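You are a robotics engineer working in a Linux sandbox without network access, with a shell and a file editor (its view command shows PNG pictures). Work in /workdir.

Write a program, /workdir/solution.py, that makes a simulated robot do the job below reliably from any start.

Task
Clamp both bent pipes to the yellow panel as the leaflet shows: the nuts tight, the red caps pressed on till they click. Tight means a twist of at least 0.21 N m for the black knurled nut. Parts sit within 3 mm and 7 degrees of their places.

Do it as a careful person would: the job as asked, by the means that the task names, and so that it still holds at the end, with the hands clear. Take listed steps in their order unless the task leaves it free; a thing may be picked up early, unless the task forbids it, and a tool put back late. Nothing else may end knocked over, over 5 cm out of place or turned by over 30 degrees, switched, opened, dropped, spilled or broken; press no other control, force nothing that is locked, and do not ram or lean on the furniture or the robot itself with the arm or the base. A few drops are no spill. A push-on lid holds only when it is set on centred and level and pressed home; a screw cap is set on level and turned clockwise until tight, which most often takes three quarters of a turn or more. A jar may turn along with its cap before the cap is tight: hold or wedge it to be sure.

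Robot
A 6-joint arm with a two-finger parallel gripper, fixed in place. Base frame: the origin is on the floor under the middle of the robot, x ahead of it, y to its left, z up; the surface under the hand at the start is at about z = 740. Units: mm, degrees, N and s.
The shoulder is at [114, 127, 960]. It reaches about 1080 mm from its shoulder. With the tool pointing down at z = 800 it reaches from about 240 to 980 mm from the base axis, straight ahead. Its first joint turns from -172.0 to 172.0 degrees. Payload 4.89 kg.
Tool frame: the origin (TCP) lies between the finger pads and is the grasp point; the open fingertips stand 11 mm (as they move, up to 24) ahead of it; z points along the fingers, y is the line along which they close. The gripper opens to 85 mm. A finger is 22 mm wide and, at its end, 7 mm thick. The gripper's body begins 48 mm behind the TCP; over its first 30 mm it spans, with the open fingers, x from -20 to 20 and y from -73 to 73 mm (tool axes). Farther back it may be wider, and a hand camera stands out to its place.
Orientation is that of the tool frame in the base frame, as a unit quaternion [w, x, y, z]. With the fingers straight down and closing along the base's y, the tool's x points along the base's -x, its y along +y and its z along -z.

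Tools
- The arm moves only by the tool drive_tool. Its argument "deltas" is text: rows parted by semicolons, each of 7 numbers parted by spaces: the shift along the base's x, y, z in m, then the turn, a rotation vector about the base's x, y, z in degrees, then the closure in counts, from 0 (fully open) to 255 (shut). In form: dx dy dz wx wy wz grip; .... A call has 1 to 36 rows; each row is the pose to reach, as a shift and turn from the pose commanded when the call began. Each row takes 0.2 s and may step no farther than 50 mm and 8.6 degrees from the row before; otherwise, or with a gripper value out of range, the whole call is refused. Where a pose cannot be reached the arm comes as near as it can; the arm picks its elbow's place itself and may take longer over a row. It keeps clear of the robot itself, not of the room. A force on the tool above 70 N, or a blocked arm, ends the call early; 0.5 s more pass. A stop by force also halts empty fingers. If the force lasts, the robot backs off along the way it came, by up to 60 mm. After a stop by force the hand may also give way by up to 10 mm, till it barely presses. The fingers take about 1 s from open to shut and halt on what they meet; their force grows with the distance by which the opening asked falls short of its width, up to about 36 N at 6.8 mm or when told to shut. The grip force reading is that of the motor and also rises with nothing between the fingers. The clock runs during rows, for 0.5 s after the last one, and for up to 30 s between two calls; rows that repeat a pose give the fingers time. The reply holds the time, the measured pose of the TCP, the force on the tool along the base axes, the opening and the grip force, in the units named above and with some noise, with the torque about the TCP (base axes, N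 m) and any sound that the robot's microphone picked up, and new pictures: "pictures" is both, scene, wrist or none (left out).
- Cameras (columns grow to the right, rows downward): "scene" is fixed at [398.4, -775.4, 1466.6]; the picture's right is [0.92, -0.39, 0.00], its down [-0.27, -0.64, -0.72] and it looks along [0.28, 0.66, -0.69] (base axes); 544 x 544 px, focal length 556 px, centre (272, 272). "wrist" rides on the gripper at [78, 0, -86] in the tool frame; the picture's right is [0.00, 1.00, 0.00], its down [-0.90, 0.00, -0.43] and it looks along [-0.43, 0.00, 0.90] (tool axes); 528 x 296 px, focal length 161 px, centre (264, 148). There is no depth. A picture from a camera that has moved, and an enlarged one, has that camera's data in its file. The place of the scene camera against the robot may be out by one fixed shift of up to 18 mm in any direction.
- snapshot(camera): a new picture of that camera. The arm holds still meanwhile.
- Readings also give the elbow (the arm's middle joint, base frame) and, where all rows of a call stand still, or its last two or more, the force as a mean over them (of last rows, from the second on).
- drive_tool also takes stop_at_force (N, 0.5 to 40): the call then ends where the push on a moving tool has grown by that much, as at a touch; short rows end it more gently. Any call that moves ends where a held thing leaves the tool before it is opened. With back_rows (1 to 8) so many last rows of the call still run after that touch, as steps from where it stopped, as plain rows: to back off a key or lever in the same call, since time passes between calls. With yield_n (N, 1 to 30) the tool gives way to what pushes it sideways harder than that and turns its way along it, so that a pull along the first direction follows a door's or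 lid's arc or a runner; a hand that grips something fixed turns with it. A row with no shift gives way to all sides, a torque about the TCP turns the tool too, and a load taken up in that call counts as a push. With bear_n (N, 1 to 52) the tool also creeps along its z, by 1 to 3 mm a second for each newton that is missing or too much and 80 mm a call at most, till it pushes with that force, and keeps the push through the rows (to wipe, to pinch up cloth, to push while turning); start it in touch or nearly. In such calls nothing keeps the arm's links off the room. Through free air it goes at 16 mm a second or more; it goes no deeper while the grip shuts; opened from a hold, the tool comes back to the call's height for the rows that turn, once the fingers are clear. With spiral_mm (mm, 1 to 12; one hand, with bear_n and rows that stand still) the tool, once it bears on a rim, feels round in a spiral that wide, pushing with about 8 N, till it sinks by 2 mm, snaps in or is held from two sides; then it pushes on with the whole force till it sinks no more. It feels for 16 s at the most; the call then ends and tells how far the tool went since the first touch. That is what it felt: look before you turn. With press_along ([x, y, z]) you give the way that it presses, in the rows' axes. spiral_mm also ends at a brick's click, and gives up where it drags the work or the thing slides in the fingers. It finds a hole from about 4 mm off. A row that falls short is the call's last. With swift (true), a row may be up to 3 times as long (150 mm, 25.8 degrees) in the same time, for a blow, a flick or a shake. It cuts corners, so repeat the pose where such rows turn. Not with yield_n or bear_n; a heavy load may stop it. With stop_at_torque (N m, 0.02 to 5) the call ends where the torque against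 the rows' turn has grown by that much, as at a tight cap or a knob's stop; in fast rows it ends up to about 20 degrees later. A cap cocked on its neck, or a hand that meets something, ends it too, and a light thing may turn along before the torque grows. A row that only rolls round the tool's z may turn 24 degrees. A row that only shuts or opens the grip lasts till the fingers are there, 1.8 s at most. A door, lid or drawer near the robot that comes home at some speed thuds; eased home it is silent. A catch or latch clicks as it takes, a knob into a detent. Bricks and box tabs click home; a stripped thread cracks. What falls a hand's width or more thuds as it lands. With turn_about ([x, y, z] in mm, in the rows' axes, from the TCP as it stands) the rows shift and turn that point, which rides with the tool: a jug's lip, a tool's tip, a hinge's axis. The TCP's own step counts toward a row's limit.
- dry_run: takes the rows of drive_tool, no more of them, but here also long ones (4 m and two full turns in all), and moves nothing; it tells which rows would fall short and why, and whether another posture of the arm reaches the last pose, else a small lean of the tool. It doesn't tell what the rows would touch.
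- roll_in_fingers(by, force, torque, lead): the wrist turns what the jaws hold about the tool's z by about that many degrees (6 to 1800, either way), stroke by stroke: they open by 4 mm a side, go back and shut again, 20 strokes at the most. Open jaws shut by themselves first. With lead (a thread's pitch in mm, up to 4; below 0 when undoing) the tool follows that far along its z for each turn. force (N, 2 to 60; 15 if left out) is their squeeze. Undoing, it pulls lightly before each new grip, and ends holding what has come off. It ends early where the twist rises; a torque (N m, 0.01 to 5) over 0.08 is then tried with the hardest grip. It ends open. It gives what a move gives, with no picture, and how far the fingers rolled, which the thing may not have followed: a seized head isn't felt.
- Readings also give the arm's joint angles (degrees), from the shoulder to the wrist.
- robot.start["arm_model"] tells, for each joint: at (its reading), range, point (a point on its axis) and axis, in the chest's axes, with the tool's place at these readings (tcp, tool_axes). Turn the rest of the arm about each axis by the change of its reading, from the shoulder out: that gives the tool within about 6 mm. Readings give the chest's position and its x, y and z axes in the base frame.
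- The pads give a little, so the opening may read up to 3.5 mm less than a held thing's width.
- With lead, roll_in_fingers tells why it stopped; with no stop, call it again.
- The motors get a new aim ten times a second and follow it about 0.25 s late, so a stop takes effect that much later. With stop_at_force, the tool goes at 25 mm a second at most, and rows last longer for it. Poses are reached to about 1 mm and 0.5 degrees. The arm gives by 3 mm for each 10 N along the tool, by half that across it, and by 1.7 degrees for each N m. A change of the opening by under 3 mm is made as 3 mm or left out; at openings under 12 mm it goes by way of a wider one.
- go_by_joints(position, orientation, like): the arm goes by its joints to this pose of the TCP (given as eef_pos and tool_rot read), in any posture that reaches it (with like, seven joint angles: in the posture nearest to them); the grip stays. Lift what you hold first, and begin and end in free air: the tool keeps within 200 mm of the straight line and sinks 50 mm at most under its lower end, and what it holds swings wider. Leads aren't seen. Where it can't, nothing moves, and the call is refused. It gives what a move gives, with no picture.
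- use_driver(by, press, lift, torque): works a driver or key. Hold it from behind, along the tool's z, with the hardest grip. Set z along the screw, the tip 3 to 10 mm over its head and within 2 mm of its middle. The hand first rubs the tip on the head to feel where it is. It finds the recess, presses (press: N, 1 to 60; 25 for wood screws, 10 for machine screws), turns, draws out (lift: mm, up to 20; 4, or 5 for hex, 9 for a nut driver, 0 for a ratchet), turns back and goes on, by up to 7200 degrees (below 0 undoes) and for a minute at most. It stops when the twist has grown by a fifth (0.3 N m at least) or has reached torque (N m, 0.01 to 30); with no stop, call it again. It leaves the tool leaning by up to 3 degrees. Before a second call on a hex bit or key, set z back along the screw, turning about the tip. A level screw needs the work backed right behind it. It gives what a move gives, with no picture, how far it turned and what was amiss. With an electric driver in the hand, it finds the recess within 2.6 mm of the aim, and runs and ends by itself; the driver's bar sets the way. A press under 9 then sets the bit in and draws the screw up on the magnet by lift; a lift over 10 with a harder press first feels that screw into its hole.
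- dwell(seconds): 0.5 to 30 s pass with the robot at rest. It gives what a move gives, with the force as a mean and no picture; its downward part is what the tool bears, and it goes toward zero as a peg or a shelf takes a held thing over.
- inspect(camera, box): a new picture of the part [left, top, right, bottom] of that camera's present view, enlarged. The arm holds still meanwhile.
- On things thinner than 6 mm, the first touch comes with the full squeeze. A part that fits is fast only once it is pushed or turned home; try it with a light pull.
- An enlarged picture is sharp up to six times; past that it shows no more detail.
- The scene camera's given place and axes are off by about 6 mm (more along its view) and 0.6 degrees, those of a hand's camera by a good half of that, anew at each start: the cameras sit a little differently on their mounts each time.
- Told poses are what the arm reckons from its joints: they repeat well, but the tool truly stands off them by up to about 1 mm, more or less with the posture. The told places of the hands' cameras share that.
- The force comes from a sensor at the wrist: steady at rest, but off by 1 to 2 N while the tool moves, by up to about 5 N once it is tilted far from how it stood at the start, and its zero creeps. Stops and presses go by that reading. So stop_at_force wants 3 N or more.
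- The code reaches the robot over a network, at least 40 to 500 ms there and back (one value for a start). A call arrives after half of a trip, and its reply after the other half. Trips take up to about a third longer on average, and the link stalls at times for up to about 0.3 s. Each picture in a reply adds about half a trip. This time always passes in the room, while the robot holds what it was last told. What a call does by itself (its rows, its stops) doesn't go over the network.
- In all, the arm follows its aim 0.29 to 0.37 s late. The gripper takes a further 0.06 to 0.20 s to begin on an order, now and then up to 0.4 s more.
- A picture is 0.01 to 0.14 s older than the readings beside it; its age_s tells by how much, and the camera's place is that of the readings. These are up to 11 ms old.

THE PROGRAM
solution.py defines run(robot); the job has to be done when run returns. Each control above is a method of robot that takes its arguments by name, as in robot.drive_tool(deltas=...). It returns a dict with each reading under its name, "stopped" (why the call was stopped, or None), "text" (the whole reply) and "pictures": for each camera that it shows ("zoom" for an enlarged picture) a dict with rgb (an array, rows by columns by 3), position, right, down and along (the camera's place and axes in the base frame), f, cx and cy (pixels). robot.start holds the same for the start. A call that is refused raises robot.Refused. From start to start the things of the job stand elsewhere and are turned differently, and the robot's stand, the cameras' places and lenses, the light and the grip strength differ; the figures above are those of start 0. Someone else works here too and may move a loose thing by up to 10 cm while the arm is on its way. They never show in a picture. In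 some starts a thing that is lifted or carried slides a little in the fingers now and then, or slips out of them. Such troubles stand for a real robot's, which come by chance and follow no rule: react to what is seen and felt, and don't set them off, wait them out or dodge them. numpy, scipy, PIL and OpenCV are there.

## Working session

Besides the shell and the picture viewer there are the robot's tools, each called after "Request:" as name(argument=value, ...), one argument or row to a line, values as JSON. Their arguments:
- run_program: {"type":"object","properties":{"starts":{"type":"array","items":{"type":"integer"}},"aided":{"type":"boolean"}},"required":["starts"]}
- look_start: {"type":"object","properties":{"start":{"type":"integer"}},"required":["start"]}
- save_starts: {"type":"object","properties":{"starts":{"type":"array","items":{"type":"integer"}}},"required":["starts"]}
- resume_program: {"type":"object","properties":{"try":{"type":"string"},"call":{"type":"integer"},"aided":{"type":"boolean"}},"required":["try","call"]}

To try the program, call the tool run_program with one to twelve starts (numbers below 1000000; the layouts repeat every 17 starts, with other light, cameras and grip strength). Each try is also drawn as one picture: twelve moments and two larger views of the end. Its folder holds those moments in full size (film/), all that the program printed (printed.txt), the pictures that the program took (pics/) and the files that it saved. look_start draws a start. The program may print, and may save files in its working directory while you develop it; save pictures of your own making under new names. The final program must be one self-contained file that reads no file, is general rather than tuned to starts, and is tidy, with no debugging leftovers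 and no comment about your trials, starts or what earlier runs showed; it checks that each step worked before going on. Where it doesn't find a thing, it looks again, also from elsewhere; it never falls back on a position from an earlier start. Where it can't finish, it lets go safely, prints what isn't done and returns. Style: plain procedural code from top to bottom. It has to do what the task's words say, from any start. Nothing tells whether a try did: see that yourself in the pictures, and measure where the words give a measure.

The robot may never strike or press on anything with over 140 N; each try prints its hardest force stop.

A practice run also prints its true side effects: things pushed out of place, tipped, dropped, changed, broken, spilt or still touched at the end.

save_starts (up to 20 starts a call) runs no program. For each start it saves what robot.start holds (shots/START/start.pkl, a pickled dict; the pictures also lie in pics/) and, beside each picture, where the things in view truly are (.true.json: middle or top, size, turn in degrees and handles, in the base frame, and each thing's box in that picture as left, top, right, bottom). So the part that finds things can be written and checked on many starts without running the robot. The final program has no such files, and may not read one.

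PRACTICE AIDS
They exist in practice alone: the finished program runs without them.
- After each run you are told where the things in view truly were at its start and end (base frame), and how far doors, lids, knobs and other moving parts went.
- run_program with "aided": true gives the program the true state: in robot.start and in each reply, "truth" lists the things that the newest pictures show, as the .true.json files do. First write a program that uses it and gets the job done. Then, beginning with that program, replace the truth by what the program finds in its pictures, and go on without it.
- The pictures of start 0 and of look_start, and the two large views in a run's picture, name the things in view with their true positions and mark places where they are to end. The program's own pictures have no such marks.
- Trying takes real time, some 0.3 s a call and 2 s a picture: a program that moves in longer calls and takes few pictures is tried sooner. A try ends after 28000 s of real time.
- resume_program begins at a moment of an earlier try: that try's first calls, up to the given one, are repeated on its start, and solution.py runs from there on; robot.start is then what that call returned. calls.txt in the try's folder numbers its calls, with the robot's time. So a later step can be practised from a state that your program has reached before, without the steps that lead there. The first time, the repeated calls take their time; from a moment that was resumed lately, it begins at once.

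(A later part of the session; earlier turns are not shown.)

View /workdir/pics/t.png

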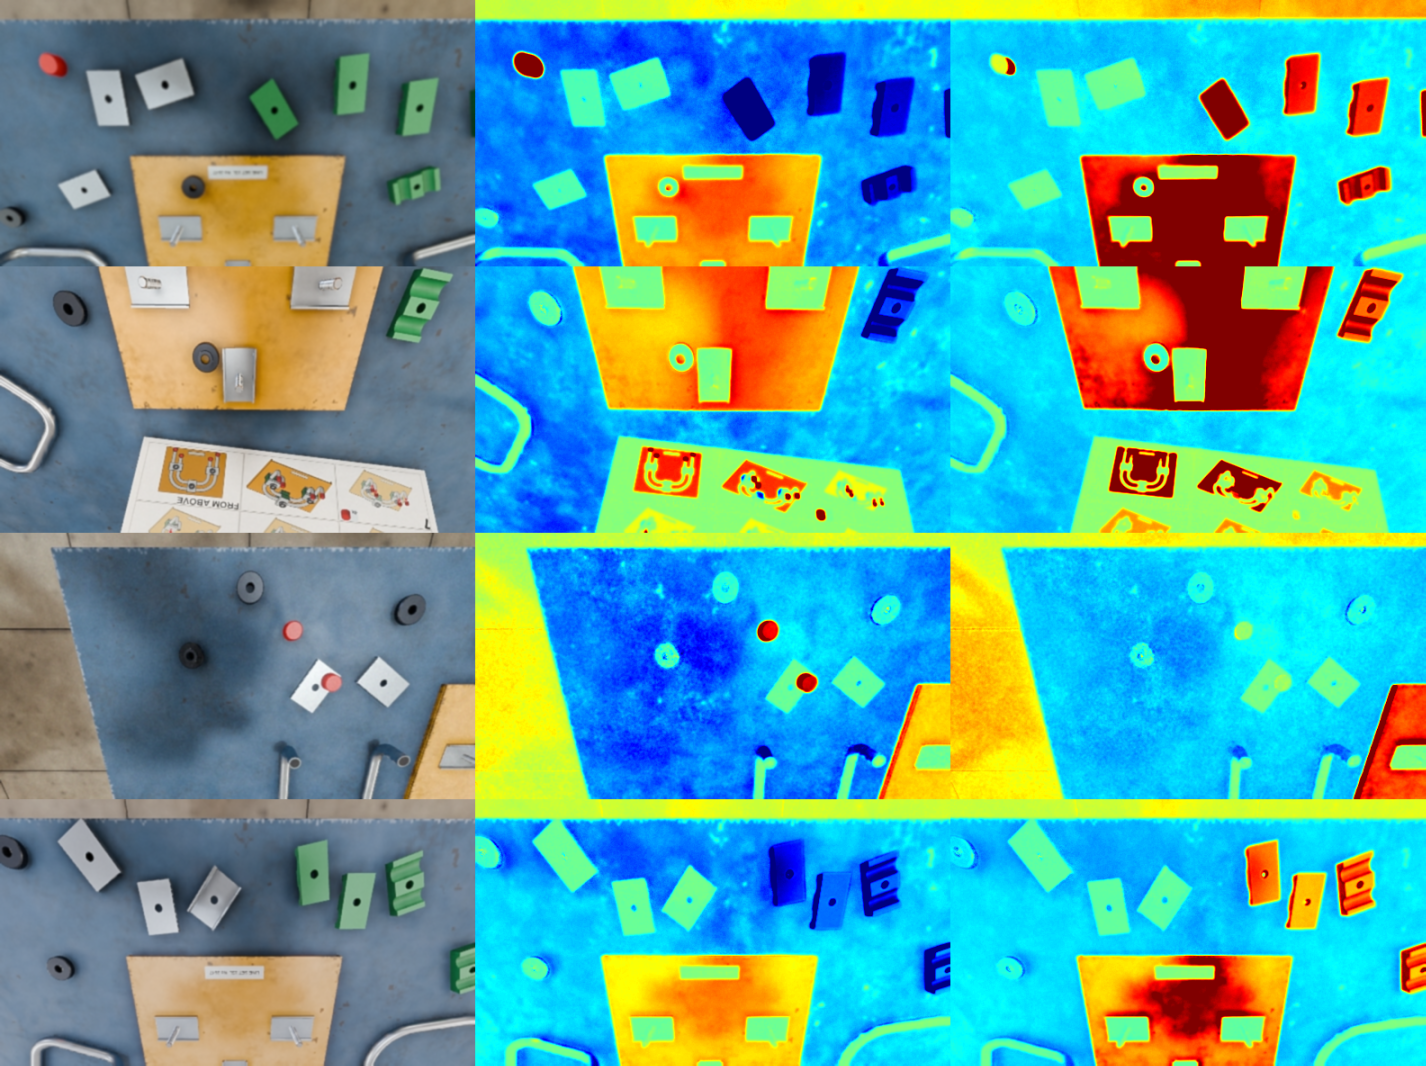

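```bash
cd /workdir && wc -l src/*.py && cat src/a_base.py src/b_panel.py
```

```text
  423 src/a_base.py
   90 src/b_panel.py
  288 src/c_find.py
  170 src/d_plan.py
  249 src/e_hand.py
  103 src/f_fit.py
  192 src/g_job.py
 1515 total
"""Clamp two bent pipes to the yellow panel, in the order of the leaflet.

Lower clamp halves, pipes, upper halves, cover plates, nuts, caps. Parts are found
with the hand camera, measured again in the fingers, set down by feel and checked.
Lengths are in mm, angles in degrees; poses are 4 x 4 matrices in the base frame.
"""
from collections import Counter
from types import SimpleNamespace

import cv2
import numpy as np
from scipy.spatial import cKDTree
from scipy.spatial.distance import cdist
from scipy.spatial.transform import Rotation

NOMINAL_TABLE = 740.0
TABLE_EXTENT = ((-250.0, 380.0), (-610.0, 610.0))  # the part that is searched, from the panel's middle
LEAFLET_SIZE = (420.0, 320.0)
LEAFLET_SLOPE = 65.0

# The panel. Its frame lies in the middle of its top, x towards the pipes' bow.
PANEL_SIZE = (220.0, 270.0, 12.0)
STUDS = [(-13.0, 80.0, 90.0), (-13.0, -80.0, 90.0), (70.3, 0.0, 0.0)]  # x, y, turn of the clamp
STUD_TOP = 53.5
CHANNEL_SIZE = (58.0, 37.4, 7.5)
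CHANNEL_FLOOR = 3.0

# The parts. Each one's frame lies in the middle of its underside as it is to be fitted.
HALF_SIZE = (56.0, 30.0, 17.3)
PLATE_SIZE = (56.0, 36.0, 10.0)
NUT_SIZE = (30.0, 30.0, 15.0)
NUT_BOSS = (9.0, 6.5)  # the radius and the height of the boss under the knurled rim
CAP_SIZE = (20.7, 20.7, 17.0)
SIZES = {"lower": HALF_SIZE, "upper": HALF_SIZE, "plate": PLATE_SIZE, "nut": NUT_SIZE, "cap": CAP_SIZE}
ROUND = ("nut", "cap")
NAMES = {"lower": "lower clamp half", "outer": "large pipe", "inner": "small pipe", "upper": "upper clamp half",
         "plate": "cover plate", "nut": "nut", "cap": "cap"}
GROOVE_OFFSET = 15.0
TUBE_RADIUS = 7.5
PLATE_SHEET = 2.0
CAP_DEPTH = 12.6
THREAD_PITCH = 1.25
TWIST_NEEDED, TWIST_WANTED = 0.23, 0.30  # N m; a weak grip slips on the knurl before the second
CAP_FORCE = 52.0  # the hardest push on a cap, N

# The pipes. Their frames lie on the tube's axis in the middle of the bow, x away from the ends.
PIPES = {"inner": SimpleNamespace(half_width=65.0, corner=30.0, length=126.0),
         "outer": SimpleNamespace(half_width=95.0, corner=60.0, length=183.0)}
END_HEIGHT = 60.5
END_BEND = 22.0

# The hand.
FULL_OPENING = 85.0
CAMERA_IN_TOOL = np.array([77.5, 0.0, -86.6])
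ABOVE_FINGERS = [114, 2, 414, 170]  # the part of the hand camera's picture that the fingers leave free
POINTING_DOWN = np.diag([-1.0, 1.0, -1.0, 1.0])
WRIST_RADIUS = 62.0
FINGER_PLAY = 12.0  # how much wider than a thing the fingers come down
RELEASE_PLAY = 8.0
HOVER_HEIGHT = 145.0
SEATED = 0.9  # a part that stands higher than this is not down on its seat
BEARING_DEPTH = 4.5  # aimed this far below a seat, the arm bears on it with about 11 N
# How far the fingertips stay above a part's underside, taken across and along; and above a pipe's axis.
TIP_HEIGHTS = {"lower": (7.0, 5.0), "upper": (9.0, 4.0), "plate": (2.0, 2.0), "nut": (4.5, 4.5), "cap": (5.0, 5.0)}
PIPE_TIPS = {"inner": 30.0, "outer": 26.0}
LEANS = (0, 8, 16, 24, 32)

cell = SimpleNamespace()  # the robot, its last reading and what is known of the work place


class Failed(Exception):
    """A step that could not be done."""


# ---------------------------------------------------------------- poses

def frame(x=0.0, y=0.0, z=0.0, yaw=0.0, pitch=0.0, roll=0.0):
    pose = np.eye(4)
    pose[:3, :3] = Rotation.from_euler("ZYX", [yaw, pitch, roll], degrees=True).as_matrix()
    pose[:3, 3] = x, y, z
    return pose


def nudges(steps):
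    """Poses from rows of a shift and a rotation vector."""
    steps = np.asarray(steps, float)
    poses = np.tile(np.eye(4), steps.shape[:-1] + (1, 1))
    poses[..., :3, :3] = Rotation.from_rotvec(steps[..., 3:], degrees=True).as_matrix()
    poses[..., :3, 3] = steps[..., :3]
    return poses


def inverse(pose):
    return np.linalg.inv(pose)


def carried(pose, points):
    return np.asarray(points, float) @ pose[:3, :3].T + pose[:3, 3]


def raised(pose, height):
    return frame(z=height) @ pose


def yaw_of(pose):
    return np.degrees(np.arctan2(-pose[0, 1], pose[1, 1]))


def tilt_of(pose):
    return np.degrees(np.arccos(min(1.0, abs(pose[2, 2]))))


def wrapped(angle, period=360.0):
    return (angle + period / 2) % period - period / 2


def apart(a, b):
    """The level distance between two poses."""
    return float(np.hypot(*(a[:2, 3] - b[:2, 3])))


def turn_between(a, b):
    return Rotation.from_matrix(b[:3, :3] @ a[:3, :3].T).as_rotvec(degrees=True)


# ---------------------------------------------------------------- the arm

def tool_pose():
    w, x, y, z = cell.reading["tool_rot"]
    pose = np.eye(4)
    pose[:3, :3] = Rotation.from_quat([x, y, z, w]).as_matrix()
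    pose[:3, 3] = cell.reading["eef_pos"]
    return pose


def opening():
    return float(cell.reading["grip_width"])


def tip_length(width):
    """How far the fingertips stand ahead of the TCP; they swing on parallel links."""
    link = 57.15
    return 24.1 - link + np.sqrt(link ** 2 - (width / 2 - 5.7) ** 2)


def arm_posture(pose):
    """For a tool pose: the reach that is left, the angle of the last joint, and the middles of the wrist's housings."""
    points, axes, tcp = (np.array(cell.start["arm_model"][key]) for key in ("point", "axis", "tcp"))
    sideways, hand_axis = axes[1], axes[6]
    in_plane = lambda v: np.linalg.norm(v - sideways * (v @ sideways))
    full_reach = in_plane(points[3] - points[1]) + in_plane(points[4] - points[3])
    hand_length = (tcp - points[5]) @ hand_axis
    wrist_link = np.linalg.norm(tcp - hand_length * hand_axis - points[5])
    offset = (points[5] - points[0]) @ sideways
    shoulder = points[0] + cell.start["chest position"]

    wrist = pose[:3, 3] - hand_length * pose[:3, 2] - shoulder
    swing = np.arctan2(wrist[1], wrist[0]) - np.arcsin(min(1.0, offset / np.hypot(*wrist[:2])))
    normal = np.array([-np.sin(swing), np.cos(swing), 0.0])
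    outward = np.cross(pose[:3, 2], normal)
    outward /= np.linalg.norm(outward)
    housings = np.cumsum([wrist, -wrist_link * outward, -offset * normal], axis=0)
    return SimpleNamespace(spare=full_reach - np.linalg.norm(housings[2]), housings=shoulder + housings,
                           roll=np.degrees(np.arctan2(outward @ pose[:3, 1], -outward @ pose[:3, 0])))


def within_reach(pose):
    posture = arm_posture(pose)
    return posture.spare > 12 and abs(posture.roll) < 165


def pulled_in(pose):
    """This tool pose, drawn towards the robot as far as it takes for the arm to reach it."""
    pose = pose.copy()
    while arm_posture(pose).spare < 20:
        pose[:2, 3] *= 0.99
    return pose


def drive(steps, **options):
    """Give the arm rows of a shift and a turn, counted from its present aim; tells what stopped it."""
    rows = [" ".join(f"{n:.5f}" for n in (*np.divide(step[:3], 1000), *step[3:])) + f" {cell.closure}" for step in steps]
    cell.reading = cell.robot.drive_tool(deltas="; ".join(rows), **options)
    cell.snaps += "snap" in cell.reading.get("heard", "")
    if cell.reading.get("heard") or "left" in str(cell.reading["stopped"]) or (cell.reading["stopped"] and (not options or "70" in cell.reading["stopped"])): note("EVENT", cell.reading.get("heard"), cell.reading["stopped"], tool_pose()[:3, 3], opening())  # DEV
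    return cell.reading["stopped"]


def send(poses, **options):
    """Drive through the poses, one row each."""
    here = tool_pose()
    return drive([[*(pose[:3, 3] - here[:3, 3]), *turn_between(here, pose)] for pose in poses], **options)


def shove(shift, turn=0.0):
    """Shift the arm's aim while it bears on something like a spring, and let it settle."""
    return drive([[*shift, 0, 0, turn]] * 2)


def lean_and_yaw(tool):
    """A tool's turn about the vertical, and the rotation vector that then tips it from straight down."""
    lean = Rotation.align_vectors([tool[:3, 2]], [(0, 0, -1)])[0].as_rotvec(degrees=True)
    return lean, yaw_of(nudges([0, 0, 0, *-lean]) @ tool)


def path_to(goal, pace):
    """Rows to the goal, eased in and out; the wrist turns the way that its joint allows, and a pipe stays level."""
    here = tool_pose()
    (first_lean, first_yaw), (last_lean, last_yaw) = lean_and_yaw(here), lean_and_yaw(goal)
    yaw = wrapped(last_yaw - first_yaw)
    yaw += 360 * round((arm_posture(here).roll - arm_posture(goal).roll - yaw) / 360)
    lean_turn = yaw if cell.in_hand and cell.in_hand.thing.kind in PIPES else 0.0
    tipping = carried(frame(yaw=-lean_turn), last_lean) - first_lean
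    shift = goal[:3, 3] - here[:3, 3]
    steps = np.ones(int(np.ceil(max(np.linalg.norm(shift) / pace, (abs(yaw) + np.linalg.norm(tipping)) / 8.0))) + 1)
    steps[[0, -1]] = 0.5
    poses = []
    for share in np.cumsum(steps) / steps.sum():
        lean = carried(frame(yaw=share * lean_turn), first_lean + share * tipping)
        poses.append(nudges([*(here[:3, 3] + share * shift), *lean]) @ frame(yaw=first_yaw + share * yaw) @ POINTING_DOWN)
    return poses


def move(goal, pace=45.0):
    """Go straight to the goal through free air and come to rest."""
    for _ in range(4):
        poses = path_to(goal, pace)
        stopped = send(poses[:20] if len(poses) > 21 else poses + [goal])
        if stopped and "left the tool" not in stopped:
            raise Failed(f"the arm was stopped on its way: {stopped}")
        here = tool_pose()
        if np.linalg.norm(here[:3, 3] - goal[:3, 3]) < 1.5 and np.linalg.norm(turn_between(here, goal)) < 1.0:
            return
    raise Failed("the arm does not reach its goal")


def feel(goal, force):
    """Go slowly to the goal; true if a touch ended the move."""
    return bool(send(path_to(goal, 12.0), stop_at_force=force))


def set_opening(width):
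    cell.closure = int(np.clip(round(255 - 2.975 * width), 0, 255)) if width < FULL_OPENING else 0
    drive([np.zeros(6)])


# ---------------------------------------------------------------- pictures

def as_picture(data, camera):
    told = np.eye(4)
    u, _, vt = np.linalg.svd(np.stack([data["right"], data["down"], data["along"]], axis=1))
    told[:3, :3] = u @ vt
    told[:3, 3] = data["position"]
    image = cv2.GaussianBlur(np.asarray(data["rgb"], np.float32), (0, 0), 0.8)
    return SimpleNamespace(image=image, told=told, camera=camera, f=data["f"],
                           centre=np.array([data["cx"], data["cy"]]), tool=tool_pose(), opening=opening())


def camera_pose(picture):
    return picture.told @ cell.mounts[picture.camera]


def snapshot(camera="wrist"):
    return as_picture(cell.robot.snapshot(camera=camera)["pictures"][camera], camera)


def view_from(tool):
    """A stand-in for the hand camera's picture at this tool pose, to reckon with."""
    return SimpleNamespace(**{**vars(cell.first_view), "told": tool @ cell.camera_in_tool, "tool": tool, "opening": opening()})


def close_up(points):
    """An enlarged picture of the hand camera that holds these points."""
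    whole = view_from(tool_pose())
    size = np.array(whole.image.shape[1::-1])
    pixels = project(whole, points)
    low, high = np.clip(pixels.min(0), 0, size), np.clip(pixels.max(0), 0, size)
    extent = size * np.clip(((high - low) / size).max(), 1 / 6, 1)
    corner = np.clip((low + high - extent) / 2, 0, size - extent)
    box = [int(round(v)) for v in (*corner, *(corner + extent))]
    return as_picture(cell.robot.inspect(camera="wrist", box=box)["pictures"]["zoom"], "wrist")


def project(picture, points):
    seen = carried(inverse(camera_pose(picture)), points)
    return picture.centre + picture.f * seen[..., :2] / np.maximum(seen[..., 2:], 1e-3)


def unproject(picture, pixels, height):
    """Where the rays through these pixels meet a level plane."""
    pose = camera_pose(picture)
    flat = (np.asarray(pixels, float) - picture.centre) / picture.f
    rays = flat @ pose[:3, :2].T + pose[:3, 2]
    return pose[:3, 3] + rays * (height - pose[2, 3]) / np.minimum(rays[..., 2:], -0.05)


def sample(image, pixels, interpolation=cv2.INTER_LINEAR):
    """The image's values at a two-dimensional array of pixels."""
    spots = np.clip(pixels - 0.5, -1e4, 1e4).astype(np.float32)
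    return cv2.remap(image, spots, None, interpolation, borderMode=cv2.BORDER_REPLICATE)


def hand_boxes(width):
    """The hand as boxes (low corner, high corner) in the tool frame."""
    tip, pad = tip_length(width), width / 2
    boxes = [((-38, -45, -240), (38, 45, -48)), ((30, -25, -150), (105, 25, -68))]
    for low, high in [((-11, pad, tip - 38), (11, pad + 7.5, tip)),
                      ((-8, pad + 7, tip - 38), (8, pad + 14, tip - 17)),
                      ((-14, pad, tip - 55), (14, pad + 28, tip - 36)),
                      ((-20, 0, -80), (20, 62 + 0.13 * width, tip - 52))]:
        boxes += [(low, high), ((low[0], -high[1], low[2]), (high[0], -low[1], high[2]))]
    return np.array(boxes, float)


def in_view(picture, points):
    """Which points lie in the picture and are not hidden by the fingers."""
    points = np.asarray(points, float)
    pixels = project(picture, points)
    visible = np.all((pixels > 2) & (pixels < np.array(picture.image.shape[1::-1]) - 2), axis=-1)
    to_tool = inverse(picture.tool)
    eye = carried(to_tool, camera_pose(picture)[:3, 3])
    rays = carried(to_tool, points) - eye + 1e-6
    for low, high in hand_boxes(picture.opening)[2 if picture.camera == "wrist" else 0:]:
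        first, second = (low - 0.7 - eye) / rays, (high + 0.7 - eye) / rays
        enter, leave = np.minimum(first, second).max(-1), np.maximum(first, second).min(-1)
        visible &= ~((enter < leave) & (enter < 1) & (leave > 0))
    return visible


# ---------------------------------------------------------------- fitting outlines to edges
# An outline is an array of rows: a point on an edge of the thing, and the edge's direction there.

def line(start, end, count, margin=0.08):
    start, end = np.array(start, float), np.array(end, float)
    shares = np.linspace(margin, 1 - margin, count)[:, None]
    direction = (end - start) / np.linalg.norm(end - start)
    return np.hstack([start + (end - start) * shares, np.tile(direction, (count, 1))])


def ring(radius, height, count=24, x=0.0, y=0.0):
    angle = np.linspace(0, 2 * np.pi, count, endpoint=False)
    cos, sin, zero = np.cos(angle), np.sin(angle), np.zeros(count)
    return np.stack([x + radius * cos, y + radius * sin, zero + height, -sin, cos, zero], axis=1)


def rectangle(length, width, height, count):
    corners = [(x * length / 2, y * width / 2, height) for x, y in ((1, 1), (-1, 1), (-1, -1), (1, -1))]
    return np.vstack([line(corners[i - 1], corners[i], count) for i in range(4)])


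def visible_outline(picture, outline, pose):
    edges = outline(carried(inverse(pose), camera_pose(picture)[:3, 3]))
    return edges[in_view(picture, carried(pose, edges[:, :3]))]


def find_edges(picture, edges, pose, reach):
    """Seek the picture's edge across each point of the outline.

    Gives the planes through the camera that hold the edges found (normals, in the
    camera's axes), which were found, and the size of a pixel there."""
    points = carried(pose, edges[:, :3])
    pixels = project(picture, points)
    along = project(picture, points + 0.1 * edges[:, 3:] @ pose[:3, :3].T) - pixels
    along /= np.linalg.norm(along, axis=1, keepdims=True) + 1e-9
    across = along[:, ::-1] * [1, -1]
    pixel_size = np.median(carried(inverse(camera_pose(picture)), points)[:, 2]) / picture.f
    span = max(2.0, reach / pixel_size)
    offsets = np.arange(-span - 1, span + 1.01, 0.5)
    spots = pixels[:, None] + offsets[:, None] * across[:, None]
    profile = sum(sample(picture.image, spots + k * along[:, None], cv2.INTER_CUBIC) for k in (-3, -1.5, 0, 1.5, 3)) / 5
    slope = np.linalg.norm(profile[:, 2:] - profile[:, :-2], axis=2)
    before, peak, after = slope[:, :-2], slope[:, 1:-1], slope[:, 2:]
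    offsets = offsets[2:-2]
    merit = np.sqrt(peak) * (peak >= np.maximum(before, after)) * np.exp(-0.5 * (offsets / span) ** 2)
    best = np.arange(len(edges)), merit.argmax(1)
    bend = np.minimum(before[best] - 2 * peak[best] + after[best], -1e-6)
    shift = offsets[best[1]] + 0.25 * np.clip((before[best] - after[best]) / bend, -1, 1)
    level = np.linalg.norm(profile[best[0], best[1] + 2], axis=1)
    found = merit[best] ** 2 > 1.5 + 0.012 * level
    rays = np.c_[(pixels + shift[:, None] * across - picture.centre) / picture.f, np.ones(len(edges))]
    normals = np.cross(rays, np.c_[along, np.zeros(len(edges))])
    return normals / (np.linalg.norm(normals, axis=1, keepdims=True) + 1e-9), found, pixel_size


def fit(pictures, outline, pose, spread, reaches, mount_spread=(0,) * 6):
    """Bring the outline onto the pictures' edges; gives the pose and the share of it that is seen.

    The spreads say how far the pose may be off along and about its own axes, and the same for
    the camera on its mount, which is then corrected as well."""
    camera = pictures[0].camera
    spread = np.array([*spread, *mount_spread], float)
    total = np.zeros(12)
    support = 0.0
    for reach in reaches:
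        matches, count = [], 0
        for picture in pictures:
            edges = visible_outline(picture, outline, pose)
            count += len(edges)
            if len(edges):
                normals, found, pixel_size = find_edges(picture, edges, pose, reach)
                matches.append((picture, edges[found, :3], normals[found], pixel_size))
        if count < 8:
            return pose, 0.0
        for _ in range(3):
            stiffness, pull, agreeing = np.eye(12), -total, 0
            for picture, points, normals, pixel_size in matches:
                relative = inverse(camera_pose(picture)) @ pose
                seen = carried(relative, points)
                misses = (seen * normals).sum(1)
                own = normals @ relative[:3, :3]
                rates = spread * np.hstack([own, np.radians(np.cross(points, own)),
                                            -normals, -np.radians(np.cross(seen, normals))])
                tolerance = max(0.35 * reach, 0.6 * pixel_size)
                weights = 1 / (1 + (misses / tolerance) ** 2) ** 2 / tolerance ** 2
                stiffness += rates.T @ (rates * weights[:, None])
                pull = pull - rates.T @ (misses * weights)
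                agreeing += np.sum(np.abs(misses) < max(0.25, 0.7 * pixel_size))
            step = np.linalg.solve(stiffness, pull)
            total += step
            pose = pose @ nudges((step * spread)[:6])
            cell.mounts[camera] = cell.mounts[camera] @ nudges((step * spread)[6:])
            support = agreeing / count
    return pose, support


# ---------------------------------------------------------------- the panel and the cameras

def panel_outline(eye):
    return rectangle(*PANEL_SIZE[:2], 0.0, 40)


def spot_panel(picture, height):
    """The rough pose of the panel: a warm rectangle of its size. None if there is none."""
    red, _, blue = picture.image.transpose(2, 0, 1)
    warmth = (red - blue) / (red + blue + 10)
    best, least = None, 0.25
    for threshold in np.arange(-0.06, 0.3, 0.04):
        mask = ((warmth > threshold) & (red > 70)).astype(np.uint8)
        mask = cv2.morphologyEx(mask, cv2.MORPH_OPEN, np.ones((5, 5)))
        for contour in cv2.findContours(mask, cv2.RETR_LIST, cv2.CHAIN_APPROX_NONE)[0]:
            if len(contour) < 100:
                continue
            rim = unproject(picture, contour[:, 0] + 0.5, height)[:, :2].astype(np.float32)
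            (x, y), (length, width), yaw = cv2.minAreaRect(rim)
            if length > width:
                length, width, yaw = width, length, yaw + 90
            misfit = (abs(length / PANEL_SIZE[0] - 1) + abs(width / PANEL_SIZE[1] - 1)
                      + 0.5 - 0.5 * cv2.contourArea(rim) / (length * width + 1))
            if misfit < least:
                best, least = frame(x, y, height, wrapped(yaw, 180)), misfit
    return best


def viewpoint(x, y, z, yaw=0.0):
    """The tool pose that puts the hand camera at this place, or as near as the arm reaches."""
    return pulled_in(frame(x, y, z, yaw) @ POINTING_DOWN @ frame(*-CAMERA_IN_TOOL))


def find_panel():
    """The panel's pose from above, before the hand camera is calibrated."""
    start = cell.start
    height = NOMINAL_TABLE + PANEL_SIZE[2]
    guesses = [spot_panel(as_picture(start["pictures"][camera], camera), height) for camera in ("scene", "wrist")]
    spots = [guess[:2, 3] for guess in guesses if guess is not None] + [(760, y) for y in (-100, 150, -350)]
    for x, y in spots:
        move(viewpoint(x - 20, y, height + 330))
        picture = snapshot()
        guess = spot_panel(picture, height)
        if guess is not None:
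            pose, support = fit([picture], panel_outline, guess, (20, 20, 30, 2, 2, 10), (14, 10, 6, 4, 3))
            if support > 0.6:
                return frame(*pose[:3, 3], yaw_of(pose)), picture
    raise Failed("the yellow panel is not in sight")


def calibrate():
    """Measure the panel from several sides and by touch, and with it how the cameras sit."""
    panel, picture = find_panel()
    pictures = [picture]
    for x, y, z, yaw in [(-50, 105, 210, 0), (30, -40, 230, 85), (-50, -105, 210, 0), (40, 60, 240, -100), (-60, 40, 180, -40)]:
        move(viewpoint(*carried(panel, (x, y, z)), yaw_of(panel) + yaw))
        pictures.append(snapshot())
    free_mount = (8, 8, 8, 0.8, 0.8, 0.8)
    panel, support = fit(pictures, panel_outline, panel, (20, 20, 20, 0, 0, 5), (25, 18, 12, 8, 5, 3, 2), free_mount)
    if support < 0.6:
        raise Failed("the pictures of the panel do not agree")

    set_opening(20)
    contact = panel @ frame(-45, 0, tip_length(20)) @ POINTING_DOWN
    move(raised(contact, 22))
    if not feel(raised(contact, -20), 4):
        raise Failed("the panel is not where it is seen")
    touched = tool_pose()[2, 3] - tip_length(opening())
    move(raised(contact, 100))
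    set_opening(FULL_OPENING)
    upward = camera_pose(picture)[2, :3] * (touched - panel[2, 3])
    cell.mounts["wrist"] = cell.mounts["wrist"] @ frame(*upward)
    panel[2, 3] = touched
    cell.panel, support = fit(pictures, panel_outline, panel, (2, 2, 0, 0, 0, 1), (4, 3, 2, 2), free_mount)
    cell.table = touched - PANEL_SIZE[2]


def begin(robot):
    cell.robot = robot
    cell.start = cell.reading = robot.start
    cell.table = NOMINAL_TABLE
    cell.panel = frame(*robot.start["eef_pos"][:2], NOMINAL_TABLE)
    cell.loose, cell.fitted = [], []
    cell.closure = cell.snaps = 0
    cell.in_hand = None
    cell.mounts = {"wrist": np.eye(4), "scene": np.eye(4)}
    cell.first_view = as_picture(robot.start["pictures"]["wrist"], "wrist")
    cell.camera_in_tool = inverse(tool_pose()) @ cell.first_view.told
```

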